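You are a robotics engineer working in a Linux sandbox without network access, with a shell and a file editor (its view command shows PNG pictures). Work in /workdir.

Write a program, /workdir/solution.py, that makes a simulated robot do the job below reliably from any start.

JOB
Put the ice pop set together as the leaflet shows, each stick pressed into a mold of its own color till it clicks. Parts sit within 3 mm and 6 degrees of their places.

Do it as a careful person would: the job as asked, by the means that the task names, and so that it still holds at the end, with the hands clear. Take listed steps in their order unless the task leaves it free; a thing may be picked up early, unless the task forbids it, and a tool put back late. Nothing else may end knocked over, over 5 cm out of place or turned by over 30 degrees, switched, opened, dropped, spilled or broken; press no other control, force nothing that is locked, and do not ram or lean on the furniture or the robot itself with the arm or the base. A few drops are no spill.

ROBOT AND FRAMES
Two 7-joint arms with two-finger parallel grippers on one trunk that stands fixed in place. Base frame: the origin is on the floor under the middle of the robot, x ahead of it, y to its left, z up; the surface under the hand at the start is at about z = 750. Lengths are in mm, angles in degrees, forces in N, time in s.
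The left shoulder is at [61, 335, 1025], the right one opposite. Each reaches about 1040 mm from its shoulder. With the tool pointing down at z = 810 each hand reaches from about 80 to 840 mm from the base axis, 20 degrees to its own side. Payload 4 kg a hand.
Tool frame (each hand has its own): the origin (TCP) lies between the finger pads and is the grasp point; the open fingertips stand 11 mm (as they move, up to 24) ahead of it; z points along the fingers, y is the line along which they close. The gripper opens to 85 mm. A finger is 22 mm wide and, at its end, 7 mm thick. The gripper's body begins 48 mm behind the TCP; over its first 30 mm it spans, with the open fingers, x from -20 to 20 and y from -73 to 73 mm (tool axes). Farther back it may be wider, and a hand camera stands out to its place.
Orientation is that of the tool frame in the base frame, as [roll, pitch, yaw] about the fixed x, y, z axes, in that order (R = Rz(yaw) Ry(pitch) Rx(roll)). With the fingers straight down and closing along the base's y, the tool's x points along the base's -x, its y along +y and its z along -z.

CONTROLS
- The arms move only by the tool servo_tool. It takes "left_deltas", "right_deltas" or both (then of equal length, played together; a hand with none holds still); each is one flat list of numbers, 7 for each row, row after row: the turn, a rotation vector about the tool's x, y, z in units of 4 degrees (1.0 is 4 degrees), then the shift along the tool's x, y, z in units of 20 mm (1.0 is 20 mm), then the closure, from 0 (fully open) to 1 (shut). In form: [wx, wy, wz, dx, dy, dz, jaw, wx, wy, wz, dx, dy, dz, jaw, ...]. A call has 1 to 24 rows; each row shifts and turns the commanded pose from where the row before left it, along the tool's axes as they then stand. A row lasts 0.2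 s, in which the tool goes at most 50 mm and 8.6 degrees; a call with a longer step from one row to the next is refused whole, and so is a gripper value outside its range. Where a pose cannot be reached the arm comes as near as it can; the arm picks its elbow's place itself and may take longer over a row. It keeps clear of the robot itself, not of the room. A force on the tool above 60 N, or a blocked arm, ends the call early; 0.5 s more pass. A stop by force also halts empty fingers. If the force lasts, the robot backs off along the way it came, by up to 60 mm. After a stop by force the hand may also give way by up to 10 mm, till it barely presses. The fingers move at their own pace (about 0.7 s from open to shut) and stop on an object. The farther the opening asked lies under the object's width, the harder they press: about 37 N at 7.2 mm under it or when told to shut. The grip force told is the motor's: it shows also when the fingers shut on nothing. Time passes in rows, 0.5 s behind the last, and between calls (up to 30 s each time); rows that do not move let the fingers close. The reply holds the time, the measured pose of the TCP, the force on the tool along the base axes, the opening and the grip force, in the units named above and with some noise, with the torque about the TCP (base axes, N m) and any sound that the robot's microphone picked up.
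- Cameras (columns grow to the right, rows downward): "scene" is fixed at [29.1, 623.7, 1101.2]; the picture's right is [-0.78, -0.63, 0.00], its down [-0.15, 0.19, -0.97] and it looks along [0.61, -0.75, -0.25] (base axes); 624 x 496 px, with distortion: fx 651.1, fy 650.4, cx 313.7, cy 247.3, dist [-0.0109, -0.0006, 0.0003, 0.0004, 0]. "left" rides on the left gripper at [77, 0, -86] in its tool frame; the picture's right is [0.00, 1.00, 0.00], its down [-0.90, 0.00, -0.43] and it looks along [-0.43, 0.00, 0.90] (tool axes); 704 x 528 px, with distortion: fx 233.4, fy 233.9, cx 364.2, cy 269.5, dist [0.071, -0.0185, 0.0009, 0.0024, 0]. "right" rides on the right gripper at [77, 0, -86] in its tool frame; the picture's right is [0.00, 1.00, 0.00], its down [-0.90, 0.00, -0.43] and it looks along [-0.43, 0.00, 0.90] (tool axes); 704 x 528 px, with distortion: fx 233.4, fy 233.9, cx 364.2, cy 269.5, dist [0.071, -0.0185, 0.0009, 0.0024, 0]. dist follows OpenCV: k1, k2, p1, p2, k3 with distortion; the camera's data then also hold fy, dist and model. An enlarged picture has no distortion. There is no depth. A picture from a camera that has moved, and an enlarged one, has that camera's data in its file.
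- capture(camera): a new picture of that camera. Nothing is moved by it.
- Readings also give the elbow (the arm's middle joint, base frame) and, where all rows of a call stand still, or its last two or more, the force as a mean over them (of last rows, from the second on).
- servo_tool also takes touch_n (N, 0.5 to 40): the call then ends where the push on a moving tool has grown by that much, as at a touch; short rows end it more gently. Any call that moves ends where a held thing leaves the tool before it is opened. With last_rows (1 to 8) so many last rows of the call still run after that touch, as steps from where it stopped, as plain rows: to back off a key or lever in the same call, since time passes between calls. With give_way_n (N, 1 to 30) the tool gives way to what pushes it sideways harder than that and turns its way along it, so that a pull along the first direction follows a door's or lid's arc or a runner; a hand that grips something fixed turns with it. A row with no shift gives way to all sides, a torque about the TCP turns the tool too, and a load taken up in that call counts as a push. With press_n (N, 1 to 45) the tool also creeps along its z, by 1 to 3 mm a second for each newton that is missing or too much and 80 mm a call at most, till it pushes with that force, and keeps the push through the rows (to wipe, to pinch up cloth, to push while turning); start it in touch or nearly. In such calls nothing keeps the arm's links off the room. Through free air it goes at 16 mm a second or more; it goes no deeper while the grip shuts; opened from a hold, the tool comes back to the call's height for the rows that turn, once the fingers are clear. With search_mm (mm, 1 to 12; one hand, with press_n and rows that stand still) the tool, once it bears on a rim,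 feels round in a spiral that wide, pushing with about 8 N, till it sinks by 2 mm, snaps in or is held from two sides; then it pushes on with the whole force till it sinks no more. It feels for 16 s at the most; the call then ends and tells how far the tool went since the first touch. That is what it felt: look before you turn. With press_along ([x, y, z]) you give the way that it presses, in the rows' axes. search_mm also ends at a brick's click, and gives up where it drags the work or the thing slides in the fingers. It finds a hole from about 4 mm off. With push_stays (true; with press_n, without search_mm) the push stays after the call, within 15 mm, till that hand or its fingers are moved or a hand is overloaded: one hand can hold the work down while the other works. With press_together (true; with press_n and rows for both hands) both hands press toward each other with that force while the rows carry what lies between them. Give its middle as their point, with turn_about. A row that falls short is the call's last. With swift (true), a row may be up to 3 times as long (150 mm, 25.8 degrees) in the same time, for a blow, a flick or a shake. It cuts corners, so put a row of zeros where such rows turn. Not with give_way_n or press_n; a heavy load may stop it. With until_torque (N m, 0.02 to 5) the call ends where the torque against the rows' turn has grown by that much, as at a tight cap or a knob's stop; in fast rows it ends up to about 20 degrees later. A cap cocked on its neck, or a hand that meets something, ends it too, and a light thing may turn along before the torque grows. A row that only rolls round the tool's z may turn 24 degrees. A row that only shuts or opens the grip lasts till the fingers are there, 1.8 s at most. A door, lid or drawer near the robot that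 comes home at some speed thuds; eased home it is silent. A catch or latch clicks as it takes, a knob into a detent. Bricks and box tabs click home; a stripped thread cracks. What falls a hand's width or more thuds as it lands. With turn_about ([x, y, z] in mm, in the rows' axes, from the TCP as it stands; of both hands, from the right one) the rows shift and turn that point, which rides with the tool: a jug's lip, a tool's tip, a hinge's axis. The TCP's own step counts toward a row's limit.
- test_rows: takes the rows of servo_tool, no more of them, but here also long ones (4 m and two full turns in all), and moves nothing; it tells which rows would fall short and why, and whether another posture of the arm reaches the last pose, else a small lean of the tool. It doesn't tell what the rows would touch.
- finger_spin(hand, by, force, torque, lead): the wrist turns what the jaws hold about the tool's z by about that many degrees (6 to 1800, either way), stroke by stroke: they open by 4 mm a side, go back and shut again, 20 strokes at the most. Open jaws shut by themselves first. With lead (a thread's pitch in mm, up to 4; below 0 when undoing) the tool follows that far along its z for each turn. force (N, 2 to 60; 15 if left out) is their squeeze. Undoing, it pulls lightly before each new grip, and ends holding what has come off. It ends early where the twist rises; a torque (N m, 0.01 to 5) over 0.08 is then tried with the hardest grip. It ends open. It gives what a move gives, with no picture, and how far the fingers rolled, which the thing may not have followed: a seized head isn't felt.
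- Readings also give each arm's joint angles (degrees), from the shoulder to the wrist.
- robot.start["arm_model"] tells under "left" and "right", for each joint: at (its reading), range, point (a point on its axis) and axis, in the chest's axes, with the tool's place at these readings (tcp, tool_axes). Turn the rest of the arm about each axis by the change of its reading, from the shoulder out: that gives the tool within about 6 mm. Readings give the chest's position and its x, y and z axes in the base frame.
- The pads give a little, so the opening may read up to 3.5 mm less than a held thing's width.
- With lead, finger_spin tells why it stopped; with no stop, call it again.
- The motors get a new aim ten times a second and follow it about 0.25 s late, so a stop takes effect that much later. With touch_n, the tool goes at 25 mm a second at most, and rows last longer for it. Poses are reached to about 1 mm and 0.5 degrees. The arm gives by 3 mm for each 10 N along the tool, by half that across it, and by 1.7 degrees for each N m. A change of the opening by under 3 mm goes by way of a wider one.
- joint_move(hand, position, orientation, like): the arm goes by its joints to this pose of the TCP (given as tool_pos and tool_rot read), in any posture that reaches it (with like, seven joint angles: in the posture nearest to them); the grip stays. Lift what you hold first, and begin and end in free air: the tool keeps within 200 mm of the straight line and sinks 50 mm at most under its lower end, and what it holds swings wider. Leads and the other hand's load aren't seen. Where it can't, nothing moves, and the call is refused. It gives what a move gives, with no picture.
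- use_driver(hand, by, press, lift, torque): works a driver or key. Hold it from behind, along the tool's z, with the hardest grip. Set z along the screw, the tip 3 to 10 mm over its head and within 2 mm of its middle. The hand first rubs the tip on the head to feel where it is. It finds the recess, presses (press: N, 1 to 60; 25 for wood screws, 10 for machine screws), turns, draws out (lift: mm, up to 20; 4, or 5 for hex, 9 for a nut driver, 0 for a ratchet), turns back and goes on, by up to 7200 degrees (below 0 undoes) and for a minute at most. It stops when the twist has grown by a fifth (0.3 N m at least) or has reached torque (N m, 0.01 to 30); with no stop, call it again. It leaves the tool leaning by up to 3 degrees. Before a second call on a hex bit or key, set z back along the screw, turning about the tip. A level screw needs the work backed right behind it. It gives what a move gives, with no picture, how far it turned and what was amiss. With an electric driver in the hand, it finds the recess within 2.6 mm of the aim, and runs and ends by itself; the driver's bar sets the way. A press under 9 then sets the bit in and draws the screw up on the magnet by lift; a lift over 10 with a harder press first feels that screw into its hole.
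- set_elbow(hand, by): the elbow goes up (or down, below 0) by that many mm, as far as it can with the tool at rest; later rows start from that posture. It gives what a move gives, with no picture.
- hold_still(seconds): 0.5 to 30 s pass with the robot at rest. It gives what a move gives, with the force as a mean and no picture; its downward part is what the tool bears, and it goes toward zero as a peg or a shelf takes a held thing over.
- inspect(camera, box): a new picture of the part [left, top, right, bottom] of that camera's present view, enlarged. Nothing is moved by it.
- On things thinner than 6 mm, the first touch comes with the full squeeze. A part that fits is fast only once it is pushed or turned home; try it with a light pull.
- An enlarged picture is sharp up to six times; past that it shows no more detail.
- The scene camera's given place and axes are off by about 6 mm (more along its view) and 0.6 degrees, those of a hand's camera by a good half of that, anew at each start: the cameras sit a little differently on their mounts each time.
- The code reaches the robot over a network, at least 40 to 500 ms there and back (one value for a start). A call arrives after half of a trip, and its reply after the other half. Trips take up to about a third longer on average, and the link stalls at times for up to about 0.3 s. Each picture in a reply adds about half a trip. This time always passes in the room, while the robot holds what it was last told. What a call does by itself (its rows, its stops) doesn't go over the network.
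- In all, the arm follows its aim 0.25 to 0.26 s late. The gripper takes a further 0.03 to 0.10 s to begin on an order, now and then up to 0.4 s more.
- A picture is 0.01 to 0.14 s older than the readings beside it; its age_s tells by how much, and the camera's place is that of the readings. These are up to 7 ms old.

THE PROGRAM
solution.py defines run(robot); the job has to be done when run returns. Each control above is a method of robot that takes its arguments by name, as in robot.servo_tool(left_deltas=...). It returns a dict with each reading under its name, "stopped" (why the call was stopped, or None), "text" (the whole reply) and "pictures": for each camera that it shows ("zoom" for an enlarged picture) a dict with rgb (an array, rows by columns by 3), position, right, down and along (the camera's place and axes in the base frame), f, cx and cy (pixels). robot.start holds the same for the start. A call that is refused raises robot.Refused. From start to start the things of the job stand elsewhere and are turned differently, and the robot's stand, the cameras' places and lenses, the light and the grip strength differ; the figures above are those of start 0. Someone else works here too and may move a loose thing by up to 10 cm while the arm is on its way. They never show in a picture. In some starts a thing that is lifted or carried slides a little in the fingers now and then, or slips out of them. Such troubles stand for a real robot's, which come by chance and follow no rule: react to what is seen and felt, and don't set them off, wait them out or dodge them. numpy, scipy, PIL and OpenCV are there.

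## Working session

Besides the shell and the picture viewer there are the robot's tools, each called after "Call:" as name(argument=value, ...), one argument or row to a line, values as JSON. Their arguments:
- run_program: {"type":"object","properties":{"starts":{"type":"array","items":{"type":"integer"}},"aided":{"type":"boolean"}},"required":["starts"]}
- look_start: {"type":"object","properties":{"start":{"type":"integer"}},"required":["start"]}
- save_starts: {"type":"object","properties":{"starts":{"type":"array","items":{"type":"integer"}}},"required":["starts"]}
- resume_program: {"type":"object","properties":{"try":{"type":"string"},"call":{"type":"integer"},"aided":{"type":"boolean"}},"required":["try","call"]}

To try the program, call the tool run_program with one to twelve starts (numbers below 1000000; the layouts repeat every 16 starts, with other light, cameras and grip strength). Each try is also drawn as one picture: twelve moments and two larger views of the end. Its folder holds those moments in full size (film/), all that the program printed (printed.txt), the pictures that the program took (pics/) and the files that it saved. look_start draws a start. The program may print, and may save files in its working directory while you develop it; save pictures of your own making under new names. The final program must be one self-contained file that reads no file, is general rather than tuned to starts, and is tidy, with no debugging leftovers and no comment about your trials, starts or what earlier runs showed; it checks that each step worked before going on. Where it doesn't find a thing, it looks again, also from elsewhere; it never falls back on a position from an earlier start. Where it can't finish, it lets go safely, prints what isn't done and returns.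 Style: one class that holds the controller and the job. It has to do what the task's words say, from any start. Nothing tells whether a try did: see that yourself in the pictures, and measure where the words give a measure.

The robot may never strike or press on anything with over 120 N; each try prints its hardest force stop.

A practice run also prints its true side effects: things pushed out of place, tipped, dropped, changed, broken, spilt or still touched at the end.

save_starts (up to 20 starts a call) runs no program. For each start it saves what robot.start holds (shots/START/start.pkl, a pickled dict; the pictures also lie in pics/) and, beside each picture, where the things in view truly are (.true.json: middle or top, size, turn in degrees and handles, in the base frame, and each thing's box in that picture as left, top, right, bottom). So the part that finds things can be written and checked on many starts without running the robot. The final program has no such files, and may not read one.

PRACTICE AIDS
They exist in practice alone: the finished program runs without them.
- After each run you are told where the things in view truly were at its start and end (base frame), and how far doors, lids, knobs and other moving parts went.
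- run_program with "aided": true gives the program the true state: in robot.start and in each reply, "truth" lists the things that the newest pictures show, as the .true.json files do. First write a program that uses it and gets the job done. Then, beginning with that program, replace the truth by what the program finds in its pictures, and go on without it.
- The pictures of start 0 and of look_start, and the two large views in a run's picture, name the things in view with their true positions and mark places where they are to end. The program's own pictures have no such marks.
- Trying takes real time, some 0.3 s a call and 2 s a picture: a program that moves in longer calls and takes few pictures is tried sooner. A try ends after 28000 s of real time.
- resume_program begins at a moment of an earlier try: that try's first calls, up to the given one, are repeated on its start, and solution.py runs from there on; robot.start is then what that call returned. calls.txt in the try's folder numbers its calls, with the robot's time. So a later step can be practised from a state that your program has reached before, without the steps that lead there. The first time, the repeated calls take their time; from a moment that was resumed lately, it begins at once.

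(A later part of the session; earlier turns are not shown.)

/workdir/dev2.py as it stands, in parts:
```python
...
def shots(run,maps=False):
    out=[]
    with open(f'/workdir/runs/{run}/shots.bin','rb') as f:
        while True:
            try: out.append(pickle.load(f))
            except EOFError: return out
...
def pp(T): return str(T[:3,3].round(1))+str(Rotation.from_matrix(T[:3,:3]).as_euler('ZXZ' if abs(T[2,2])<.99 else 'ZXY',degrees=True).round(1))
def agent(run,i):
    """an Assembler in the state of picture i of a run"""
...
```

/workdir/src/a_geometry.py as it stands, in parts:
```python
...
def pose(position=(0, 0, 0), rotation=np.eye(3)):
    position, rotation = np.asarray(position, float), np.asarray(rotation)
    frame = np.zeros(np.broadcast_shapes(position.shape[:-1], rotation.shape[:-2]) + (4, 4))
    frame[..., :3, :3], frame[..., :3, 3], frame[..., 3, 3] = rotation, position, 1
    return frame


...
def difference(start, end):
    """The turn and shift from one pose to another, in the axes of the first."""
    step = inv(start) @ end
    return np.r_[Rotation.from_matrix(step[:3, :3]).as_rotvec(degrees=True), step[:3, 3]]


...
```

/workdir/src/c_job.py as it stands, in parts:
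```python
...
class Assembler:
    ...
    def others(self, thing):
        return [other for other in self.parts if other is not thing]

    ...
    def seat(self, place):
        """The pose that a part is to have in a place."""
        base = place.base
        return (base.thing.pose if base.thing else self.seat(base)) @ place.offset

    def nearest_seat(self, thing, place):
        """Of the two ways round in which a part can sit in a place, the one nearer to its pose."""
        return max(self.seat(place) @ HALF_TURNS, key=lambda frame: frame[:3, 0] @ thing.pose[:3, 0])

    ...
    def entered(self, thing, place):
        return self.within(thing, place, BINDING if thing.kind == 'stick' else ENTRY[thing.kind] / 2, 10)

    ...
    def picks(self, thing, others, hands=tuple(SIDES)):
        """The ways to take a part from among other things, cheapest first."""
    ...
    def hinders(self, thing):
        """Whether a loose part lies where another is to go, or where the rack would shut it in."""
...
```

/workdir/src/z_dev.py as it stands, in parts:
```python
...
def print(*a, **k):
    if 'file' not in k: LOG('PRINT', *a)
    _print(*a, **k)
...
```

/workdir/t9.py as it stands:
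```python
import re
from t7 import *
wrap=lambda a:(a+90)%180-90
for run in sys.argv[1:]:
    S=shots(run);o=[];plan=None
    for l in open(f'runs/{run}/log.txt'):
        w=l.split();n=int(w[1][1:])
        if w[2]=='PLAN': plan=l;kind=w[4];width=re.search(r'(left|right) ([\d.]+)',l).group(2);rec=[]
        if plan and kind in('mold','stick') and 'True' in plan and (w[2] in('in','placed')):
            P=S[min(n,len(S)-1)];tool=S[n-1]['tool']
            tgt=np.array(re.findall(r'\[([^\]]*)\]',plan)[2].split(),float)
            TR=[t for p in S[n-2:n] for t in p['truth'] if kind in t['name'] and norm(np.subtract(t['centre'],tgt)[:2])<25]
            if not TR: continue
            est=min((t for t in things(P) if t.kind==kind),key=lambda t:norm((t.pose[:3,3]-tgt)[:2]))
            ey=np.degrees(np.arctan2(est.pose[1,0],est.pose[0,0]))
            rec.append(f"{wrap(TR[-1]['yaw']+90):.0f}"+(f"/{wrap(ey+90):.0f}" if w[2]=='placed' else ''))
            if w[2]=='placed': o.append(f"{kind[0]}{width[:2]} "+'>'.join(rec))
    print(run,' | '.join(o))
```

Call:
run_program(
  starts=[19,20,21,22,26,28,30,31,32,33],
  aided=true,
)

```text
start 19: the program ran to its end; ended at 1063 s after 507 calls; force stops 0; side effects: none; picture: runs/015_start19/film.png
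truly, at the start (base frame, mm): blue stand leg middle [743.0, 205.0, 804.0], turned -90.0 degrees; blue stand leg middle [743.0, -145.0, 804.0], turned -90.0 degrees; white rack plate middle [748.0, 30.0, 776.0], turned -90.0 degrees; red ice pop mold middle [712.0, 369.0, 805.0], turned 137.0 degrees; yellow ice pop mold middle [513.0, 443.0, 805.0], turned 12.0 degrees; green ice pop mold middle [462.0, 56.0, 793.0], turned 16.0 degrees; green ice pop mold middle [496.0, 352.0, 805.0], turned -99.0 degrees; red ice pop mold middle [701.0, 288.0, 805.0], turned 17.0 degrees; yellow ice pop mold middle [468.0, 171.0, 793.0], turned -57.0 degrees; red ice pop stick middle [698.0, -199.0, 779.0], turned -152.0 degrees; yellow ice pop stick middle [672.0, -385.0, 779.0], turned -44.0 degrees; green ice pop stick middle [548.0, -354.0, 779.0], turned -130.0 degrees; green ice pop stick middle [671.0, -275.0, 779.0], turned -169.0 degrees; red ice pop stick middle [423.0, -202.0, 767.0], turned 157.0 degrees; yellow ice pop stick middle [467.0, -234.0, 767.0], turned -3.0 degrees; ice pop stand foot middle [588.0, 30.0, 775.0], turned -90.0 degrees
truly, at the end (base frame, mm): blue stand leg middle [589.0, -78.0, 810.0], turned -90.0 degrees; blue stand leg middle [589.0, 138.0, 810.0], turned -90.0 degrees; white rack plate middle [589.0, 30.0, 852.0], turned -90.0 degrees; red ice pop mold middle [621.0, 94.0, 817.0], turned -88.0 degrees; yellow ice pop mold middle [621.0, 31.0, 817.0], turned -90.0 degrees; green ice pop mold middle [621.0, -33.0, 817.0], turned 91.0 degrees; green ice pop mold middle [557.0, 93.0, 817.0], turned 92.0 degrees; red ice pop mold middle [556.0, 29.0, 817.0], turned 91.0 degrees; yellow ice pop mold middle [557.0, -33.0, 817.0],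 turned 92.0 degrees; red ice pop stick middle [556.0, 30.0, 858.0], turned 91.0 degrees; yellow ice pop stick middle [621.0, 31.0, 858.0], turned 88.0 degrees; green ice pop stick middle [621.0, -33.0, 858.0], turned 92.0 degrees; green ice pop stick middle [557.0, 93.0, 858.0], turned 89.0 degrees; red ice pop stick middle [621.0, 95.0, 858.0], turned 89.0 degrees; yellow ice pop stick middle [557.0, -33.0, 858.0], turned 89.0 degrees
the red mold slipped out; looking again
the green stick slipped out; looking again
The set is put together.

start 20: the program ran to its end; ended at 1601 s after 731 calls; force stops 0; side effects: none; picture: runs/015_start20/film.png
truly, at the start (base frame, mm): blue stand leg middle [743.0, 105.0, 804.0], turned -90.0 degrees; blue stand leg middle [743.0, -245.0, 804.0], turned -90.0 degrees; white rack plate middle [748.0, -70.0, 776.0], turned -90.0 degrees; red ice pop mold middle [540.0, 439.0, 763.0], turned 138.0 degrees; yellow ice pop mold middle [675.0, 304.0, 805.0], turned 12.0 degrees; green ice pop mold middle [496.0, 273.0, 805.0], turned 55.0 degrees; green ice pop mold middle [498.0, 161.0, 805.0], turned 176.0 degrees; red ice pop mold middle [481.0, -18.0, 793.0], turned 110.0 degrees; yellow ice pop mold middle [473.0, 74.0, 793.0], turned 88.0 degrees; red ice pop stick middle [475.0, -247.0, 770.0], turned 178.0 degrees; yellow ice pop stick middle [510.0, -176.0, 777.0], turned 93.0 degrees; green ice pop stick middle [778.0, -351.0, 779.0], turned -113.0 degrees; green ice pop stick middle [709.0, -336.0, 779.0], turned -154.0 degrees; red ice pop stick middle [627.0, -209.0, 780.0], turned -72.0 degrees; yellow ice pop stick middle [711.0, -456.0, 779.0], turned 113.0 degrees; ice pop stand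 foot middle [588.0, -70.0, 775.0], turned -90.0 degrees
truly, at the end (base frame, mm): blue stand leg middle [588.0, -178.0, 810.0], turned -90.0 degrees; blue stand leg middle [588.0, 38.0, 810.0], turned -90.0 degrees; white rack plate middle [588.0, -70.0, 852.0], turned -90.0 degrees; red ice pop mold middle [621.0, -6.0, 817.0], turned -89.0 degrees; yellow ice pop mold middle [556.0, -134.0, 817.0], turned -91.0 degrees; green ice pop mold middle [621.0, -134.0, 817.0], turned 90.0 degrees; green ice pop mold middle [556.0, -6.0, 817.0], turned -90.0 degrees; red ice pop mold middle [557.0, -70.0, 817.0], turned 89.0 degrees; yellow ice pop mold middle [621.0, -70.0, 817.0], turned -90.0 degrees; red ice pop stick middle [557.0, -70.0, 858.0], turned 90.0 degrees; yellow ice pop stick middle [620.0, -70.0, 858.0], turned 89.0 degrees; green ice pop stick middle [556.0, -7.0, 858.0], turned 89.0 degrees; green ice pop stick middle [621.0, -134.0, 858.0], turned 89.0 degrees; red ice pop stick middle [620.0, -6.0, 858.0], turned -91.0 degrees; yellow ice pop stick middle [556.0, -133.0, 858.0], turned 89.0 degrees; tray divider middle [438.0, 691.0, 788.0], turned -90.0 degrees
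the blue leg slipped out; looking again
the blue leg slipped out; looking again
the green mold slipped out; looking again
the green mold slipped out; looking again
the yellow mold slipped out; looking again
The set is put together.

start 21: the program ran to its end; ended at 1693 s after 779 calls; force stops 0; side effects: none; picture: runs/015_start21/film.png
truly, at the start (base frame, mm): blue stand leg middle [693.0, 255.0, 804.0], turned -90.0 degrees; blue stand leg middle [693.0, -95.0, 804.0], turned -90.0 degrees; white rack plate middle [698.0, 80.0, 776.0], turned -90.0 degrees; red ice pop mold middle [616.0, 255.0, 805.0], turned -96.0 degrees; yellow ice pop mold middle [455.0, 323.0, 805.0], turned -81.0 degrees; green ice pop mold middle [626.0, 473.0, 805.0], turned -105.0 degrees; green ice pop mold middle [497.0, 495.0, 805.0], turned 53.0 degrees; red ice pop mold middle [386.0, 254.0, 763.0], turned -104.0 degrees; yellow ice pop mold middle [703.0, 326.0, 805.0], turned 162.0 degrees; red ice pop stick middle [671.0, -234.0, 779.0], turned -148.0 degrees; yellow ice pop stick middle [373.0, 74.0, 767.0], turned 156.0 degrees; green ice pop stick middle [656.0, -293.0, 779.0], turned -97.0 degrees; green ice pop stick middle [448.0, -312.0, 779.0], turned 143.0 degrees; red ice pop stick middle [624.0, -152.0, 779.0], turned 175.0 degrees; yellow ice pop stick middle [263.0, -72.0, 767.0], turned -92.0 degrees; ice pop stand foot middle [538.0, 80.0, 775.0], turned -90.0 degrees
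truly, at the end (base frame, mm): blue stand leg middle [539.0, -28.0, 810.0], turned 90.0 degrees; blue stand leg middle [538.0, 188.0, 810.0], turned -90.0 degrees; white rack plate middle [539.0, 80.0, 852.0], turned -90.0 degrees; red ice pop mold middle [507.0, 80.0, 817.0], turned 92.0 degrees; yellow ice pop mold middle [570.0, 81.0, 817.0], turned -90.0 degrees; green ice pop mold middle [507.0, 143.0, 817.0], turned -88.0 degrees; green ice pop mold middle [571.0, 16.0, 817.0], turned -89.0 degrees; red ice pop mold middle [571.0, 145.0, 817.0], turned 90.0 degrees; yellow ice pop mold middle [508.0, 16.0, 817.0], turned -90.0 degrees; red ice pop stick middle [571.0, 145.0, 858.0], turned 89.0 degrees; yellow ice pop stick middle [508.0, 15.0, 858.0], turned 89.0 degrees; green ice pop stick middle [507.0, 144.0, 858.0], turned -90.0 degrees; green ice pop stick middle [571.0, 17.0, 858.0], turned 90.0 degrees; red ice pop stick middle [507.0, 80.0, 858.0], turned 93.0 degrees; yellow ice pop stick middle [570.0, 81.0, 858.0], turned -92.0 degrees
the blue leg slipped out; looking again
the blue leg slipped out; looking again
the blue leg slipped out; looking again
the left hand missed the blue leg; looking again
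the blue leg slipped out; looking again
the blue leg slipped out; looking again
The set is put together.

start 22: the program ran to its end; ended at 4054 s after 1703 calls; force stops 0; side effects: none; picture: runs/015_start22/film.png
truly, at the start (base frame, mm): blue stand leg middle [743.0, 105.0, 804.0], turned -90.0 degrees; blue stand leg middle [743.0, -245.0, 804.0], turned -90.0 degrees; white rack plate middle [748.0, -70.0, 776.0], turned -90.0 degrees; red ice pop mold middle [678.0, 288.0, 805.0], turned 59.0 degrees; yellow ice pop mold middle [460.0, 180.0, 793.0], turned -102.0 degrees; green ice pop mold middle [715.0, 184.0, 805.0], turned 144.0 degrees; green ice pop mold middle [597.0, 344.0, 805.0], turned -31.0 degrees; red ice pop mold middle [804.0, 189.0, 805.0], turned 133.0 degrees; yellow ice pop mold middle [511.0, 97.0, 805.0], turned -125.0 degrees; red ice pop stick middle [547.0, -458.0, 779.0], turned 67.0 degrees; yellow ice pop stick middle [455.0, -100.0, 767.0], turned -39.0 degrees; green ice pop stick middle [740.0, -396.0, 779.0], turned 124.0 degrees; green ice pop stick middle [387.0, -358.0, 767.0], turned 94.0 degrees; red ice pop stick middle [513.0, -302.0, 779.0], turned -95.0 degrees; yellow ice pop stick middle [735.0, -288.0, 779.0], turned -127.0 degrees; ice pop stand foot middle [588.0, -70.0, 775.0], turned -90.0 degrees
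truly, at the end (base frame, mm): blue stand leg middle [591.0, -137.0, 810.0], turned -91.0 degrees; blue stand leg middle [593.0, 79.0, 810.0], turned -91.0 degrees; white rack plate middle [592.0, -29.0, 852.0], turned -91.0 degrees; red ice pop mold middle [625.0, 35.0, 817.0], turned -91.0 degrees; yellow ice pop mold middle [558.0, -92.0, 817.0], turned -91.0 degrees; green ice pop mold middle [623.0, -94.0, 817.0], turned -93.0 degrees; green ice pop mold middle [561.0, 34.0, 817.0], turned -90.0 degrees; red ice pop mold middle [559.0, -30.0, 817.0], turned -91.0 degrees; yellow ice pop mold middle [624.0, -30.0, 817.0], turned 89.0 degrees; red ice pop stick middle [559.0, -29.0, 858.0], turned 89.0 degrees; yellow ice pop stick middle [624.0, -30.0, 858.0], turned -92.0 degrees; green ice pop stick middle [561.0, 34.0, 858.0], turned 89.0 degrees; green ice pop stick middle [623.0, -95.0, 858.0], turned -91.0 degrees; red ice pop stick middle [625.0, 34.0, 858.0], turned -91.0 degrees; yellow ice pop stick middle [558.0, -92.0, 858.0], turned 89.0 degrees; tray divider middle [438.0, 691.0, 788.0], turned -90.0 degrees
the yellow mold slipped out; looking again
the left hand fell short of its aim; looking again
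the right hand fell short of its aim; looking again
the right hand fell short of its aim; letting go
the red mold slipped out; looking again
the yellow mold slipped out; looking again
the yellow mold slipped out; looking again
the yellow mold slipped out; looking again
the yellow mold slipped out; looking again
the right hand fell short of its aim; looking again
the right hand fell short of its aim; looking again
the right hand fell short of its aim; letting go
the yellow mold does not lie in the hand as it should; looking again
the yellow mold does not lie in the hand as it should; letting go
the red mold is no longer where it was; looking again
the right hand fell short of its aim; looking again
the right hand fell short of its aim; letting go
the yellow mold slipped out; looking again
the red stick slipped out; looking again
The set is put together.

start 26: the program ran to its end; ended at 1843 s after 858 calls; force stops 0; side effects: none; picture: runs/015_start26/film.png
truly, at the start (base frame, mm): blue stand leg middle [743.0, 205.0, 804.0], turned -90.0 degrees; blue stand leg middle [743.0, -145.0, 804.0], turned -90.0 degrees; white rack plate middle [748.0, 30.0, 776.0], turned -90.0 degrees; red ice pop mold middle [458.0, 44.0, 793.0], turned 169.0 degrees; yellow ice pop mold middle [748.0, 281.0, 805.0], turned 68.0 degrees; green ice pop mold middle [480.0, 379.0, 793.0], turned -109.0 degrees; green ice pop mold middle [670.0, 273.0, 805.0], turned 82.0 degrees; red ice pop mold middle [558.0, 436.0, 805.0], turned 94.0 degrees; yellow ice pop mold middle [441.0, 235.0, 763.0], turned 102.0 degrees; red ice pop stick middle [399.0, -355.0, 767.0], turned -62.0 degrees; yellow ice pop stick middle [565.0, -351.0, 779.0], turned -115.0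 degrees; green ice pop stick middle [367.0, -205.0, 767.0], turned -100.0 degrees; green ice pop stick middle [751.0, -215.0, 779.0], turned 105.0 degrees; red ice pop stick middle [671.0, -384.0, 779.0], turned 159.0 degrees; yellow ice pop stick middle [406.0, -70.0, 767.0], turned 38.0 degrees; ice pop stand foot middle [588.0, 30.0, 775.0], turned -90.0 degrees
truly, at the end (base frame, mm): blue stand leg middle [589.0, -78.0, 810.0], turned -90.0 degrees; blue stand leg middle [589.0, 138.0, 810.0], turned -90.0 degrees; white rack plate middle [589.0, 30.0, 852.0], turned -90.0 degrees; red ice pop mold middle [621.0, 93.0, 817.0], turned -91.0 degrees; yellow ice pop mold middle [622.0, 30.0, 817.0], turned 90.0 degrees; green ice pop mold middle [556.0, 94.0, 817.0], turned 90.0 degrees; green ice pop mold middle [621.0, -34.0, 817.0], turned 88.0 degrees; red ice pop mold middle [557.0, 31.0, 817.0], turned 90.0 degrees; yellow ice pop mold middle [558.0, -35.0, 817.0], turned -91.0 degrees; red ice pop stick middle [557.0, 30.0, 858.0], turned 90.0 degrees; yellow ice pop stick middle [558.0, -35.0, 858.0], turned 91.0 degrees; green ice pop stick middle [621.0, -35.0, 858.0], turned 90.0 degrees; green ice pop stick middle [556.0, 95.0, 858.0], turned 89.0 degrees; red ice pop stick middle [620.0, 94.0, 858.0], turned 89.0 degrees; yellow ice pop stick middle [621.0, 30.0, 858.0], turned -90.0 degrees
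the blue leg slipped out; looking again
the blue leg slipped out; looking again
the left hand missed the blue leg; looking again
the blue leg slipped out; looking again
the blue leg slipped out; looking again
the blue leg slipped out; looking again
The set is put together.

start 28: the program ran to its end; ended at 1718 s after 687 calls; force stops 0; side effects: pops stick4 is still touched; picture: runs/015_start28/film.png
truly, at the start (base frame, mm): blue stand leg middle [693.0, 255.0, 804.0], turned -90.0 degrees; blue stand leg middle [693.0, -95.0, 804.0], turned -90.0 degrees; white rack plate middle [698.0, 80.0, 776.0], turned -90.0 degrees; red ice pop mold middle [736.0, 330.0, 805.0], turned 77.0 degrees; yellow ice pop mold middle [414.0, 236.0, 793.0], turned 131.0 degrees; green ice pop mold middle [395.0, 123.0, 763.0], turned 75.0 degrees; green ice pop mold middle [404.0, 427.0, 763.0], turned -144.0 degrees; red ice pop mold middle [509.0, 548.0, 763.0], turned 34.0 degrees; yellow ice pop mold middle [633.0, 434.0, 805.0], turned 91.0 degrees; red ice pop stick middle [656.0, -210.0, 779.0], turned -49.0 degrees; yellow ice pop stick middle [404.0, -86.0, 767.0], turned -4.0 degrees; green ice pop stick middle [440.0, -388.0, 767.0], turned -58.0 degrees; green ice pop stick middle [451.0, -326.0, 779.0], turned -101.0 degrees; red ice pop stick middle [330.0, -259.0, 767.0], turned 95.0 degrees; yellow ice pop stick middle [512.0, -215.0, 811.0], turned 9.0 degrees; ice pop stand foot middle [538.0, 80.0, 775.0], turned -90.0 degrees
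truly, at the end (base frame, mm): blue stand leg middle [538.0, -28.0, 810.0], turned -90.0 degrees; blue stand leg middle [538.0, 188.0, 810.0], turned -90.0 degrees; white rack plate middle [539.0, 81.0, 852.0], turned -90.0 degrees; red ice pop mold middle [507.0, 80.0, 817.0], turned 91.0 degrees; yellow ice pop mold middle [508.0, 16.0, 817.0], turned -90.0 degrees; green ice pop mold middle [507.0, 145.0, 817.0], turned -93.0 degrees; green ice pop mold middle [570.0, 16.0, 817.0], turned 91.0 degrees; red ice pop mold middle [571.0, 145.0, 817.0], turned -90.0 degrees; yellow ice pop mold middle [571.0, 79.0, 817.0], turned 91.0 degrees; red ice pop stick middle [571.0, 145.0, 858.0], turned 91.0 degrees; yellow ice pop stick middle [508.0, 17.0, 858.0], turned -92.0 degrees; green ice pop stick middle [507.0, 146.0, 858.0], turned 90.0 degrees; green ice pop stick middle [570.0, 16.0, 858.0], turned 90.0 degrees; red ice pop stick middle [175.0, -175.0, 751.0], turned -88.0 degrees; yellow ice pop stick middle [571.0, 80.0, 858.0], turned 91.0 degrees
the blue leg slipped out; looking again
the blue leg slipped out; looking again
the yellow mold slipped out; looking again
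the yellow mold slipped out; looking again
the red stick slipped out; looking again
the red stick slipped out; looking again
the red stick is no longer where it was; looking again
Not done: red stick

start 30: the program ran to its end; ended at 829 s after 350 calls; force stops 0; side effects: none; picture: runs/015_start30/film.png
truly, at the start (base frame, mm): blue stand leg middle [743.0, 205.0, 804.0], turned -90.0 degrees; blue stand leg middle [743.0, -145.0, 804.0], turned -90.0 degrees; white rack plate middle [748.0, 30.0, 776.0], turned -90.0 degrees; red ice pop mold middle [623.0, 370.0, 805.0], turned 87.0 degrees; yellow ice pop mold middle [497.0, 272.0, 805.0], turned 112.0 degrees; green ice pop mold middle [684.0, 374.0, 805.0], turned 96.0 degrees; green ice pop mold middle [748.0, 292.0, 805.0], turned 77.0 degrees; red ice pop mold middle [547.0, 435.0, 805.0], turned 10.0 degrees; yellow ice pop mold middle [623.0, 230.0, 805.0], turned -90.0 degrees; red ice pop stick middle [594.0, -407.0, 768.0], turned 49.0 degrees; yellow ice pop stick middle [701.0, -206.0, 779.0], turned 111.0 degrees; green ice pop stick middle [508.0, -154.0, 779.0], turned -77.0 degrees; green ice pop stick middle [681.0, -360.0, 779.0], turned 135.0 degrees; red ice pop stick middle [590.0, -283.0, 779.0], turned 3.0 degrees; yellow ice pop stick middle [493.0, -249.0, 777.0], turned -70.0 degrees; ice pop stand foot middle [588.0, 30.0, 775.0], turned -90.0 degrees
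truly, at the end (base frame, mm): blue stand leg middle [588.0, 138.0, 810.0], turned 90.0 degrees; blue stand leg middle [616.0, -115.0, 769.0], turned 90.0 degrees; white rack plate middle [748.0, 30.0, 776.0], turned -90.0 degrees; red ice pop mold middle [623.0, 370.0, 805.0], turned 87.0 degrees; yellow ice pop mold middle [497.0, 272.0, 805.0], turned 112.0 degrees; green ice pop mold middle [684.0, 374.0, 805.0], turned 96.0 degrees; green ice pop mold middle [748.0, 292.0, 805.0], turned 77.0 degrees; red ice pop mold middle [547.0, 435.0, 805.0], turned 10.0 degrees; yellow ice pop mold middle [623.0, 230.0, 805.0], turned -90.0 degrees; red ice pop stick middle [594.0, -407.0, 768.0], turned 49.0 degrees; yellow ice pop stick middle [701.0, -206.0, 779.0], turned 111.0 degrees; green ice pop stick middle [399.0, -179.0, 767.0], turned -72.0 degrees; green ice pop stick middle [681.0, -360.0, 779.0], turned 135.0 degrees; red ice pop stick middle [590.0, -283.0, 779.0], turned 3.0 degrees; yellow ice pop stick middle [493.0, -249.0, 777.0], turned -70.0 degrees
the blue leg slipped out; looking again
the blue leg slipped out; looking again
the blue leg slipped out; looking again
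the blue leg slipped out; looking again
the blue leg slipped out; looking again
Not done: blue leg, white plate, yellow mold, red mold, red mold, green mold, green mold, yellow mold, red stick, yellow stick, green stick, green stick, red stick, yellow stick

start 31: the program ran to its end; ended at 1364 s after 620 calls; force stops 0; side effects: pops stick1 on the floor; picture: runs/015_start31/film.png
truly, at the start (base frame, mm): blue stand leg middle [743.0, 205.0, 804.0], turned -90.0 degrees; blue stand leg middle [743.0, -145.0, 804.0], turned -90.0 degrees; white rack plate middle [748.0, 30.0, 776.0], turned -90.0 degrees; red ice pop mold middle [698.0, 297.0, 805.0], turned -19.0 degrees; yellow ice pop mold middle [724.0, 360.0, 805.0], turned -146.0 degrees; green ice pop mold middle [791.0, 282.0, 805.0], turned -30.0 degrees; green ice pop mold middle [462.0, 302.0, 793.0], turned -10.0 degrees; red ice pop mold middle [525.0, 430.0, 805.0], turned 1.0 degrees; yellow ice pop mold middle [440.0, 195.0, 763.0], turned 66.0 degrees; red ice pop stick middle [738.0, -282.0, 779.0], turned 20.0 degrees; yellow ice pop stick middle [667.0, -442.0, 767.0], turned 81.0 degrees; green ice pop stick middle [472.0, -353.0, 768.0], turned -160.0 degrees; green ice pop stick middle [372.0, -218.0, 767.0], turned -63.0 degrees; red ice pop stick middle [664.0, -285.0, 779.0], turned 16.0 degrees; yellow ice pop stick middle [505.0, -29.0, 779.0], turned 49.0 degrees; ice pop stand foot middle [588.0, 30.0, 775.0], turned -90.0 degrees
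truly, at the end (base frame, mm): blue stand leg middle [588.0, -78.0, 810.0], turned -90.0 degrees; blue stand leg middle [588.0, 138.0, 810.0], turned -90.0 degrees; white rack plate middle [588.0, 30.0, 852.0], turned -90.0 degrees; red ice pop mold middle [620.0, 94.0, 817.0], turned -91.0 degrees; yellow ice pop mold middle [620.0, 30.0, 817.0], turned -90.0 degrees; green ice pop mold middle [620.0, -34.0, 817.0], turned -88.0 degrees; green ice pop mold middle [556.0, 94.0, 817.0], turned 89.0 degrees; red ice pop mold middle [556.0, 30.0, 817.0], turned 90.0 degrees; yellow ice pop mold middle [557.0, -34.0, 817.0], turned -89.0 degrees; red ice pop stick middle [556.0, 30.0, 858.0], turned -90.0 degrees; yellow ice pop stick middle [629.0, -841.0, 17.0], turned 153.0 degrees; green ice pop stick middle [556.0, 94.0, 858.0], turned 97.0 degrees; green ice pop stick middle [619.0, -34.0, 858.0], turned 90.0 degrees; red ice pop stick middle [619.0, 94.0, 858.0], turned -90.0 degrees; yellow ice pop stick middle [620.0, 30.0, 858.0], turned 90.0 degrees; tray divider middle [438.0, 791.0, 788.0], turned -90.0 degrees
the yellow stick slipped out; looking again
the red stick slipped out; looking again
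the red stick slipped out; looking again
the yellow stick slipped out; looking again
Not done: yellow stick

start 32: the program ran to its end; ended at 1417 s after 675 calls; force stops 0; side effects: none; picture: runs/015_start32/film.png
truly, at the start (base frame, mm): blue stand leg middle [693.0, 55.0, 804.0], turned -90.0 degrees; blue stand leg middle [693.0, -295.0, 804.0], turned -90.0 degrees; white rack plate middle [698.0, -120.0, 776.0], turned -90.0 degrees; red ice pop mold middle [628.0, 247.0, 805.0], turned 63.0 degrees; yellow ice pop mold middle [694.0, 100.0, 805.0], turned -161.0 degrees; green ice pop mold middle [396.0, 115.0, 763.0], turned 78.0 degrees; green ice pop mold middle [704.0, 170.0, 805.0], turned 135.0 degrees; red ice pop mold middle [530.0, 294.0, 805.0], turned -165.0 degrees; yellow ice pop mold middle [629.0, 146.0, 805.0], turned 92.0 degrees; red ice pop stick middle [525.0, -292.0, 779.0], turned -171.0 degrees; yellow ice pop stick middle [636.0, -350.0, 779.0], turned -112.0 degrees; green ice pop stick middle [421.0, -326.0, 767.0], turned -134.0 degrees; green ice pop stick middle [414.0, -91.0, 766.0], turned -56.0 degrees; red ice pop stick middle [387.0, -159.0, 766.0], turned -14.0 degrees; yellow ice pop stick middle [410.0, -464.0, 767.0], turned 2.0 degrees; ice pop stand foot middle [538.0, -120.0, 775.0], turned -90.0 degrees
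truly, at the end (base frame, mm): blue stand leg middle [538.0, -228.0, 810.0], turned -90.0 degrees; blue stand leg middle [538.0, -12.0, 810.0], turned -90.0 degrees; white rack plate middle [539.0, -120.0, 852.0], turned -90.0 degrees; red ice pop mold middle [506.0, -119.0, 817.0], turned -89.0 degrees; yellow ice pop mold middle [571.0, -120.0, 817.0], turned -90.0 degrees; green ice pop mold middle [571.0, -185.0, 817.0], turned -92.0 degrees; green ice pop mold middle [506.0, -57.0, 817.0], turned 90.0 degrees; red ice pop mold middle [571.0, -56.0, 817.0], turned -90.0 degrees; yellow ice pop mold middle [507.0, -185.0, 817.0], turned 92.0 degrees; red ice pop stick middle [571.0, -56.0, 858.0], turned 88.0 degrees; yellow ice pop stick middle [507.0, -185.0, 858.0], turned 91.0 degrees; green ice pop stick middle [571.0, -184.0, 858.0], turned 90.0 degrees; green ice pop stick middle [506.0, -57.0, 858.0], turned -91.0 degrees; red ice pop stick middle [506.0, -120.0, 858.0], turned -88.0 degrees; yellow ice pop stick middle [571.0, -120.0, 858.0], turned 89.0 degrees; tray divider middle [388.0, 641.0, 788.0], turned -90.0 degrees
the blue leg slipped out; looking again
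the blue leg slipped out; looking again
the red mold slipped out; looking again
the green mold slipped out; looking again
the green stick slipped out; looking again
The set is put together.

start 33: the program ran to its end; ended at 1381 s after 652 calls; force stops 0; side effects: none; picture: runs/015_start33/film.png
truly, at the start (base frame, mm): blue stand leg middle [693.0, 205.0, 804.0], turned -90.0 degrees; blue stand leg middle [693.0, -145.0, 804.0], turned -90.0 degrees; white rack plate middle [698.0, 30.0, 776.0], turned -90.0 degrees; red ice pop mold middle [679.0, 275.0, 805.0], turned 92.0 degrees; yellow ice pop mold middle [645.0, 416.0, 805.0], turned -36.0 degrees; green ice pop mold middle [406.0, 318.0, 793.0], turned -17.0 degrees; green ice pop mold middle [406.0, 204.0, 793.0], turned -121.0 degrees; red ice pop mold middle [422.0, 395.0, 793.0], turned 160.0 degrees; yellow ice pop mold middle [573.0, 415.0, 805.0], turned 164.0 degrees; red ice pop stick middle [547.0, -373.0, 779.0], turned 164.0 degrees; yellow ice pop stick middle [650.0, -290.0, 779.0], turned 167.0 degrees; green ice pop stick middle [503.0, -196.0, 812.0], turned 91.0 degrees; green ice pop stick middle [423.0, -71.0, 766.0], turned -68.0 degrees; red ice pop stick middle [445.0, -295.0, 776.0], turned 82.0 degrees; yellow ice pop stick middle [690.0, -228.0, 779.0], turned 22.0 degrees; ice pop stand foot middle [538.0, 30.0, 775.0], turned -90.0 degrees
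truly, at the end (base frame, mm): blue stand leg middle [538.0, 138.0, 810.0], turned -90.0 degrees; blue stand leg middle [538.0, -78.0, 810.0], turned 90.0 degrees; white rack plate middle [539.0, 30.0, 852.0], turned -90.0 degrees; red ice pop mold middle [507.0, 31.0, 817.0], turned -89.0 degrees; yellow ice pop mold middle [507.0, -35.0, 817.0], turned 89.0 degrees; green ice pop mold middle [507.0, 93.0, 817.0], turned 91.0 degrees; green ice pop mold middle [571.0, -35.0, 817.0], turned -92.0 degrees; red ice pop mold middle [571.0, 93.0, 817.0], turned 90.0 degrees; yellow ice pop mold middle [572.0, 30.0, 817.0], turned 90.0 degrees; red ice pop stick middle [507.0, 31.0, 858.0], turned 90.0 degrees; yellow ice pop stick middle [507.0, -34.0, 858.0], turned 91.0 degrees; green ice pop stick middle [571.0, -35.0, 858.0], turned 91.0 degrees; green ice pop stick middle [507.0, 94.0, 858.0], turned -91.0 degrees; red ice pop stick middle [571.0, 94.0, 858.0], turned 92.0 degrees; yellow ice pop stick middle [571.0, 31.0, 858.0], turned -92.0 degrees; tray divider middle [388.0, 791.0, 788.0], turned -90.0 degrees
the blue leg slipped out; looking again
the yellow mold slipped out; looking again
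the green mold slipped out; looking again
the yellow mold slipped out; looking again
the yellow stick slipped out; looking again
The set is put together.
```

```bash
cd /workdir; grep -E 'PLAN|PRINT|FORCED|thud|stopped|leant' runs/015_start31/log.txt | cut -c1-200 | sed -n '12,60p'; python3 t9.py 015_start31
```

```text
502 #74 FORCED DROP yellow stick 0.96
514 #74 PRINT the yellow stick slipped out; looking again
571 #86 PLAN yellow stick [810.  164.7 779.4] left 22.0 36.0 2.6 [ 0.   1.  -0.3] [619.9  29.7 857.6] True 571.2
616 #91 PLAN red stick [ 664.2 -285.2  779.2] right 22.0 36.0 3.4 [ 0.   1.  -0.3] [619.7  93.7 857.7] True 616.3
645 #92 FORCED DROP red stick 0.93
656 #92 PRINT the red stick slipped out; looking again
708 #104 PLAN green stick [ 372.5 -218.8  766.6] left 22.0 36.0 5.7 [ 0.   1.  -0.3] [620.5 -34.4 857.3] True 708.1
767 #109 PLAN red stick [765.1  25.8 779. ] right 22.0 36.0 4.1 [-0. -1. -0.] [758.1   0.8 778.9] False 766.9
842 #112 PLAN red stick [758.1   0.8 778.9] right 22.0 36.0 1.4 [-0.  -1.  -0.3] [620.2  93.6 857.6] True 841.5
877 #117 PLAN green stick [ 472.6 -353.4  767.6] right 22.0 36.0 6.1 [0. 1. 0.] [556.2  93.5 856.9] True 877.0
926 #122 PLAN red stick [ 738.  -281.6  778.8] right 22.0 36.0 4.0 [-0.  -0.9  0.5] [ 729.3 -269.3  778.9] False 925.7
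965 #125 PLAN red stick [ 729.3 -269.3  778.9] right 22.0 36.0 3.0 [-0. -1. -0.] [556.4  29.5 856.7] True 965.0
978 #126 FORCED DROP red stick 0.64
985 #126 PRINT the red stick slipped out; looking again
1037 #138 PLAN red stick [773.3   9.9 779.1] left 22.0 36.0 3.8 [-0. -1. -0.] [556.2  29.8 857.1] True 1037.2
1082 #143 PLAN yellow stick [ 667.5 -442.4  767.4] right 22.0 36.0 5.9 [0.  1.  0.3] [ 399.9 -390.8  766.9] False 1082.3
1124 #144 FORCED DROP yellow stick 0.0
1124 #144   > servo_tool ['heard: thud']
1125 #144   > servo_tool ['heard: thud']
1127 #144 PRINT the yellow stick slipped out; looking again
1364 #180 PRINT Not done: yellow stick
015_start31 m50 1>0/0 | m50 0>0/0 | m30 -1>-1/0 | m30 0>2/0 | m30 0>-1/-0 | m50 -2>1/0 | s22 0>0/0 | s22 -1>0/0 | s22 0>0/0 | s22 7>7/0 | s22 0>0/0
```

```bash
cd /workdir; grep -E 'PLAN|PRINT|FORCED|thud|leant|check white foot' runs/015_start22/log.txt | cut -c1-190 | sed -n '1,75p'
```

```text
128 #25 check white foot True 0.95 err [-0.2  0.3 -0.3] tilt 0/0
128 #25 PLAN blue leg [ 743.8 -244.   802.7] right 8 22 0.3 [-0.3  0.  -1. ] [587.4  38.2 809.8] True 127.8
187 #30 PLAN blue leg [742.7 105.4 803.5] left 8 22 0.8 [ 0.3  0.  -1. ] [ 587.8 -177.4  809.6] True 187.0
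228 #35 PLAN white plate [747.6 -69.7 775.6] right 10 24 0.9 [-0.5  0.  -0.9] [587.5 -69.1 851.7] True 227.5
267 #40 PLAN yellow mold [511.6  96.8 805. ] right 50.8 64.8 1.7 [ 0.  0. -1.] [619.7 -69.  815.8] True 266.7
285 #41 FORCED DROP yellow mold 1.0
292 #41   > servo_tool ['heard: thud']
295 #41 PRINT the yellow mold slipped out; looking again
359 #53 check white foot True 0.97 err [-0.5 -0.2 -0.2] tilt 0/0
359 #53 PLAN red mold [677.7 287.9 805.3] left 50.8 64.8 1.8 [ 0.  0. -1.] [556.2 -69.4 815.9] True 358.8
420 #58 PLAN yellow mold [460.7 180.4 794.2] left 30.6 44.6 3.7 [ 0.3  0.  -1. ] [620.  -68.7 839.4] True 420.2
450 #61 PRINT the left hand fell short of its aim; looking again
566 #79 check white foot True 0.83 err [ 0.2 -0.2 -1.8] tilt 1/0
566 #79 PLAN white plate [601.1 -73.6 858.9] right 56 70 22.8 [ 0.   0.5 -0.9] [337.6 349.9 763.7] False 565.5
622 #84 PRINT the right hand fell short of its aim; looking again
640 #86 PRINT the right hand fell short of its aim; letting go
698 #98 check white foot True 0.15 at [590.6 -69.4 773.3]
698 #98 PLAN red mold [345.7 350.4 792.5] left 30.6 44.6 0.9 [-0.3  0.  -1. ] [367.7 229.9 792.7] False 697.8
734 #99 FORCED DROP red mold 0.32
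736 #99   > servo_tool ['heard: thud']
738 #99 PRINT the red mold slipped out; looking again
797 #111 check white foot True 0.98 err [-0.2  0.5 -0.4] tilt 1/0
797 #111 PLAN yellow mold [330.  413.  792.7] left 30.6 44.6 1.3 [-0.3  0.  -1. ] [337.8 199.9 792.7] False 796.6
843 #114 PLAN white plate [338.4 382.  763.4] left 10 24 1.9 [ 0.7  0.  -0.7] [580.1 -46.3 851.6] True 842.9
872 #119 PLAN yellow mold [337.8 199.9 792.7] right 50.8 64.8 2.2 [ 0.  0. -1.] [611.9 -51.7 816.9] True 871.9
905 #120 FORCED DROP yellow mold 1.0
920 #120   > servo_tool ['heard: thud']
922 #120 PRINT the yellow mold slipped out; looking again
983 #132 check white foot True 0.98 err [-0.1 -0.1 -1.4] tilt 0/0
983 #132 PLAN red mold [804.  189.4 806.2] left 50.8 64.8 3.1 [-0.  -0.5 -0.9] [548.9 -42.4 816.4] True 982.8
1040 #137 PLAN yellow mold [ 369.5 -220.7  793.4] left 50.8 64.8 3.0 [ 0.  0. -1.] [612.  -51.2 816.9] True 1040.2
1063 #138 FORCED DROP yellow mold 0.95
1068 #138 PRINT the yellow mold slipped out; looking again
1128 #150 check white foot True 0.98 err [-0.6  0.  -0.6] tilt 0/0
1195 #162 check white foot True 0.95 err [-0.3 -0.3 -1.6] tilt 0/0
1273 #174 check white foot True 0.97 err [-0.3  0.6 -1.9] tilt 0/0
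1273 #174 PLAN yellow mold [600.4 -59.4 902.9] right 30.6 44.6 1.2 [ 0.5  0.  -0.9] [ 758.2 -129.5  804.7] False 1273.1
1338 #177 PLAN yellow mold [ 758.2 -129.5  804.7] right 50.8 64.8 2.3 [-0.  -0.3 -1. ] [612.5 -51.6 816.4] True 1337.5
1359 #178 FORCED DROP yellow mold 0.71
1361 #178   > servo_tool ['heard: thud']
1365 #178 PRINT the yellow mold slipped out; looking again
1425 #190 check white foot True 0.95 err [-0.2 -0.1 -1.6] tilt 0/0
1425 #190 PLAN yellow mold [653.8 -74.5 805. ] left 50.8 64.8 3.2 [-0.  -0.3 -1. ] [612.4 -51.5 816.8] True 1424.8
1474 #191 PRINT the yellow mold slipped out; looking again
1537 #203 check white foot True 0.97 err [-0.2  0.1 -1.8] tilt 0/0
1537 #203 PLAN yellow mold [ 711.  -100.   774.8] right 50.8 64.8 15.0 [-0. -1. -0.] [ 758.2 -129.5  775.5] False 1536.7
1601 #206 PLAN yellow mold [ 758.2 -129.5  775.5] right 50.8 64.8 5.7 [-0.  -0.5 -0.9] [612.8 -51.5 828.4] True 1601.2
1627 #209 PRINT the right hand fell short of its aim; looking again
1704 #223 check white foot True 0.96 err [ 0.2  0.3 -1.7] tilt 0/0
1704 #223 PLAN yellow mold [757.3 -99.6 805.5] right 50.8 64.8 3.5 [-0.  -0.3 -1. ] [612.7 -51.4 816.8] True 1703.6
1752 #228 PRINT the right hand fell short of its aim; looking again
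1785 #232 PRINT the right hand fell short of its aim; letting go
1846 #244 check white foot True 0.98 err [ 0.2 -0.1 -1.6] tilt 0/0
1846 #244 PLAN yellow mold [ 753.5 -131.9  883.9] right 50.8 64.8 4.5 [-0.  -0.5 -0.9] [612.3 -51.4 828.7] True 1845.8
1940 #251 PRINT the yellow mold does not lie in the hand as it should; looking again
1974 #255 PRINT the yellow mold does not lie in the hand as it should; letting go
2031 #267 check white foot True 0.98 err [-0.4 -0.1 -0.9] tilt 0/0
2031 #267 PLAN yellow mold [ 359.8 -233.4  765.3] left 50.8 64.8 8.5 [-0.  -1.  -0.3] [613.1 -52.1 839.7] True 2031.2
2101 #272 PLAN green mold [597.3 344.2 805.1] left 30.6 44.6 1.2 [ 0.  0. -1.] [558.6  20.9 816.3] True 2100.9
2143 #277 PLAN green mold [715.1 184.6 805.1] left 30.6 44.6 1.4 [-0.3  0.  -1. ] [ 601.6 -114.9  816.5] True 2143.3
2192 #285 PLAN red mold [339.9 303.7 762.5] left 50.8 64.8 5.5 [ 0.   1.  -0.3] [620.9  11.6 839.9] True 2191.7
2255 #292 PRINT the red mold is no longer where it was; looking again
2315 #304 check white foot True 0.07 at [581.9 -47.7 774.7]
2392 #316 check white foot True 0.11 at [581.2 -47.4 774.3]
2472 #328 check white foot True 0.1 at [582.1 -44.9 774.7]
2472 #328 PLAN yellow mold [600.7  39.3 870.1] right 50.8 64.8 2.4 [-0.  -0.9  0.5] [397.9 110.  763.1] False 2471.7
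2538 #331 PLAN white plate [593.1 -27.6 851.6] right 56 70 23.2 [ 0.   0.5 -0.9] [337.6 349.9 763.7] False 2537.8
2592 #336 PRINT the right hand fell short of its aim; looking again
2610 #338 PRINT the right hand fell short of its aim; letting go
2670 #350 check white foot True 0.22 at [585.9 -45.9 775. ]
2746 #362 check white foot True 0.97 err [-0.4 -0.3 -0.2] tilt 0/0
2746 #362 PLAN red mold [353.1 325.  792.8] left 30.6 44.6 1.5 [-0.3  0.  -1. ] [368.1 -40.1 792.7] False 2746.5
2809 #365 PLAN yellow mold [319.2 379.  793.9] left 30.6 44.6 2.0 [-0.3  0.  -1. ] [727.8 200.4 804.7] False 2808.6
2845 #368 PLAN green mold [297.6 286.  792.4] left 30.6 44.6 1.4 [-0.5  0.  -0.9] [ 368.3 -190.1  792.7] False 2845.0
2881 #371 PLAN green mold [372.5 413.4 792.6] left 30.6 44.6 2.7 [-0.5  0.  -0.9] [758.1 -39.5 804.7] False 2881.2
```

```bash
cd /workdir; awk '$1>=420 && $1<=700' runs/015_start22/log.txt | grep -v '^[0-9]* #[0-9]* \(red\|green\|yellow\|blue\) \[' | grep -v ' check .* 0\.[89]' | grep -v 'travel .* 1 \[' | cut -c1-230
```

```text
420 #58 placed 0.97 [-0.6 -0.1  1.2  0.6  0.2  1.1] err [0.1 0.5 0. ] tilt 0/0
420 #58 PLAN yellow mold [460.7 180.4 794.2] left 30.6 44.6 3.7 [ 0.3  0.  -1. ] [620.  -68.7 839.4] True 420.2
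434 #59 before grasp 0.96 [-0.  -0.   0.5  0.1 -0.2 -0. ] err [0.5 0.3 1.1] tilt 0/0
438 #59 down 0.7 [ 0.1  0.  -0.   0.3  0.2 -0.8]
439 #59 width 30.4 30.6
448 #61 in hand 0.78 [-0.2 -0.7 -2.   2.   0.2 -0.2] err [ 0.   0.9 -0.2] tilt 1/0
448 #61 base 0.81 [ 0.   0.  -0.  -0.2 -0.  -0. ] err [-0.3  0.4 -0.8] tilt 0/0
450 #61 PRINT the left hand fell short of its aim; looking again
466 #63 in hand 0.5 [-0.2 61.6 -2.7 -9.4  1.7 16.4] err [-0.8  1.7 -2.7] tilt 62/66
472 #63 travel left 2 [ 50.  49. -10.  48.  -7.  83. -91.] [ 18.  49. -27.  98. -82.  54. -36.] 2.2
484 #65 in hand 0.72 [-6.8  1.2  5.6 -1.  -7.2 -2. ] err [-0.1  1.3 -0.2] tilt 7/6
497 #67 in hand 0.91 [ 2.   2.6 -2.  -1.3  3.2  4.2] err [-0.3  0.5  0.3] tilt 4/4
566 #79 check blue leg True 0.49 err [ 0.  -0.7 -1.8] tilt 0/0
566 #79 check white plate True 0.3 err [-3.4  0.3 -7.2] tilt 3/8
566 #79 check yellow mold False 0.57 err [-2.8 -9.1 -0.2] tilt 18/8
566 #79 found yellow mold 0.98 err [ 3.7 -0.4 -2.1] tilt 3/8
566 #79 survey []
566 #79 PLAN white plate [601.1 -73.6 858.9] right 56 70 22.8 [ 0.   0.5 -0.9] [337.6 349.9 763.7] False 565.5
582 #80 before grasp 0.96 [-0.   0.  -0.1 -0.   0.4  0.1] err [ 0.5 -0.6 -1. ] tilt 8/8
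586 #80 down -0.4 [-0.2  0.1  0.1  1.   0.1  0.8]
588 #80 width 56.0 56
602 #82 in hand 0.78 [ -0.5 -12.4  -1.4   2.4  -0.    0.2] err [ 0.6  0.3 -0.2] tilt 13/13
618 #84 in hand 0.76 [ 0.1 -1.1  0.1  1.  -0.4  0.2] err [-0.6  0.5  0.3] tilt 1/1
622 #84 PRINT the right hand fell short of its aim; looking again
626 #84 travel right 2 [ 46.  62. -15.  43. -32.  71.  89.] [ 56.  50.   0.  68. -50.  43.  81.] 1.0
636 #86 in hand 0.76 [ 0.1  0.1  0.   0.1 -0.2 -0.4] err [-0.3  0.   0.3] tilt 0/1
640 #86 PRINT the right hand fell short of its aim; letting go
698 #98 check white foot True 0.15 at [590.6 -69.4 773.3]
698 #98 white foot [582.  -48.  774.7] 0.95
698 #98 white foot [555.  198.  774.7] 0.4
698 #98 white foot [ 570.  -126.   774.7] 0.4
698 #98 white foot [ 699.  -420.   774.7] 0.42
698 #98 white foot [ 696.  -333.   774.7] 0.22
698 #98 check red mold False 0.01 at [566.2 -69.2 827.7]
698 #98 check yellow mold False 0.01 at [632.7 -74.4 818.9]
698 #98 white plate [336.  381.  763.7] 0.61
698 #98 white plate [ 588.  -339.   763.7] 0.24
698 #98 white plate [399.  399.  763.7] 0.57
698 #98 white plate [ 585.  -411.   763.7] 0.21
698 #98 white plate [462.  420.  763.7] 0.27
698 #98 white plate [594.  132.  775.7] 0.27
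698 #98 white plate [594.  201.  775.7] 0.29
698 #98 white plate [339.  381.  775.7] 0.57
698 #98 white plate [597.  267.  775.7] 0.24
698 #98 white plate [555.  228.  775.7] 0.23
698 #98 white plate [585.  201.  794.7] 0.33
698 #98 white plate [585.  135.  794.7] 0.3
698 #98 white plate [585.  264.  794.7] 0.28
698 #98 white plate [546.  228.  794.7] 0.13
698 #98 white plate [546.  174.  794.7] 0.15
698 #98 white plate [540.  219.  851.7] 0.23
698 #98 white plate [ 552.  -354.   851.7] 0.15
698 #98 white plate [ 555.  -297.   851.7] 0.15
698 #98 white plate [ 552.  -405.   851.7] 0.11
698 #98 white plate [ 495.  -351.   851.7] 0.09
698 #98 found red mold 0.93 err [ 0.7  0.4 -0.5] tilt 0/0
698 #98 found yellow mold 0.97 err [ 0.5 -0.2 -0.2] tilt 0/0
698 #98 survey []
698 #98 PLAN red mold [345.7 350.4 792.5] left 30.6 44.6 0.9 [-0.3  0.  -1. ] [367.7 229.9 792.7] False 697.8
```

```bash
cd /workdir; python3 dev2.py 015_start22 58 59 60 61 66 67
```

```text
(no output)
```

View /workdir/v/m.png

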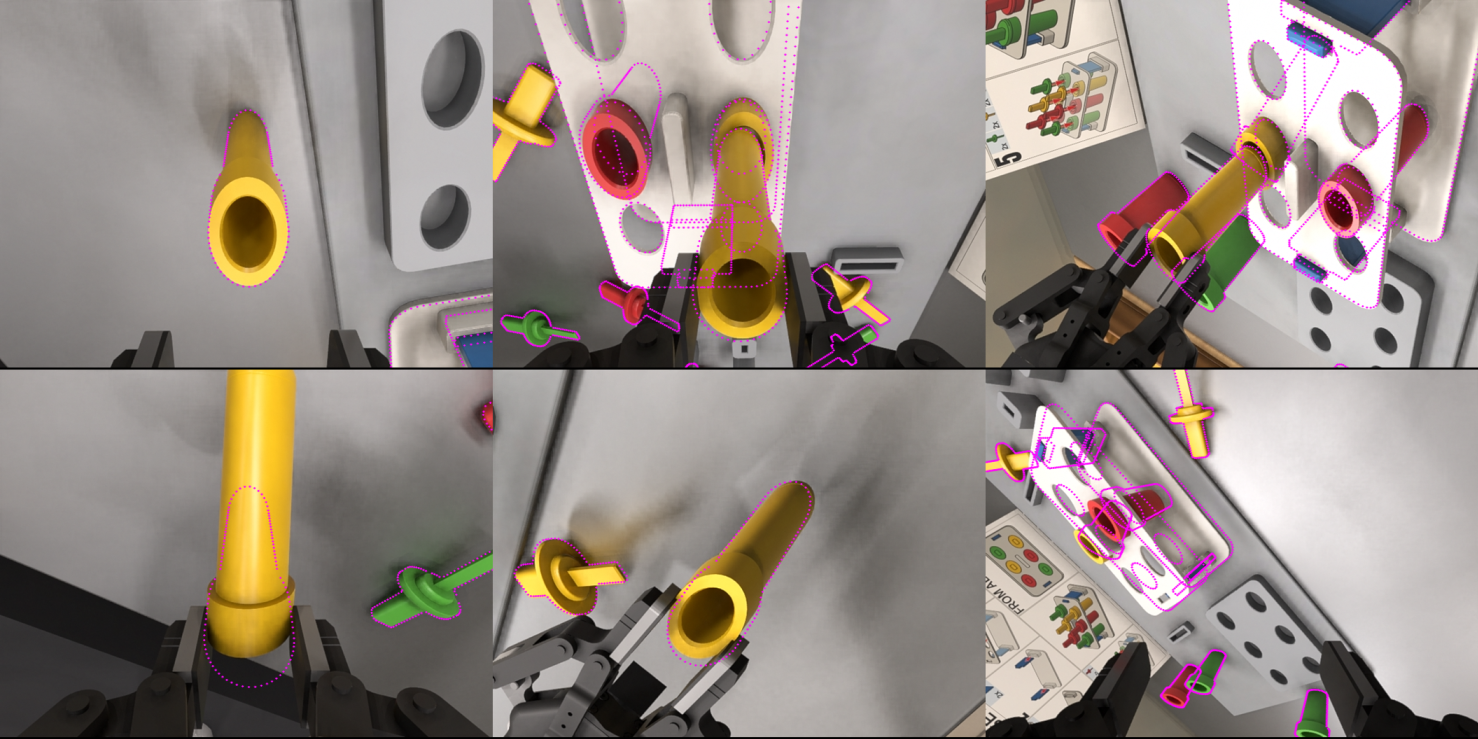

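```bash
cd /workdir; awk '$1>=290 && $1<=360' runs/015_start22/log.txt | grep -i 'yellow mold' | cut -c1-200; cat > t15.py <<'E'
from dev2 import *
a=agent('015_start22',53)
for t in a.parts:
    if t.kind=='mold' and t.colour=='yellow':
        print(pp(t.pose),t.seated,a.hinders(t))
        for pl in a.places:
            if pl.kind=='mold' and norm(a.seat(pl)[:3,3]-t.pose[:3,3])<50: print('  ',pl.colour,difference(a.nearest_seat(t,pl),t.pose),a.entered(t,pl))
        P=a.picks(t,a.others(t));print(len(P),[(p.width,round(p.cost,1)) for p in P[:5]])
S=shots('015_start22')
print([t for p in S[53:55] for t in p['truth'] if 'yellow' in t['name'] and 'mold' in t['name']])
E
python3 t15.py
```

```text
295 #41 PRINT the yellow mold slipped out; looking again
359 #53 check yellow mold False 0.98 err [0.7 0.4 1.2] tilt 0/0
359 #53 found yellow mold 0.71 at [621.1 -84.2 821.7]
[460.7 180.4 794.2][-102.7   -0.1    0.1] False False
615 [(np.float64(30.6), np.float64(0.6)), (np.float64(30.6), np.float64(0.7)), (np.float64(30.6), np.float64(0.7)), (np.float64(30.6), np.float64(0.7)), (np.float64(30.6), np.float64(0.7))]
[621.1 -84.2 821.7][-177.3   25.7   86.7] False True
   yellow [  0.9 -25.7  -0.5  14.8   1.    5.3] False
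   green [  0.9 -25.7  -0.5 -49.2   1.    5.3] False
0 []
[{'name': 'yellow ice pop mold', 'centre': [460.0, 180.0, 793.0], 'size': [51.0, 31.0, 86.0], 'yaw': -102.0, 'tilt': 0, 'foot_top_z': [750.0, 836.0]}, {'name': 'yellow ice pop mold', 'centre': [620.0, -69.0, 817.0], 'size': [51.0, 31.0, 86.0], 'yaw': 90.0, 'tilt': 0, 'foot_top_z': [774.0, 860.0]}, {'name': 'yellow ice pop mold', 'centre': [460.0, 180.0, 793.0], 'size': [51.0, 31.0, 86.0], 'yaw': -102.0, 'tilt': 0, 'foot_top_z': [750.0, 836.0]}, {'name': 'yellow ice pop mold', 'centre': [620.0, -69.0, 817.0], 'size': [51.0, 31.0, 86.0], 'yaw': 90.0, 'tilt': 0, 'foot_top_z': [774.0, 860.0]}]
```

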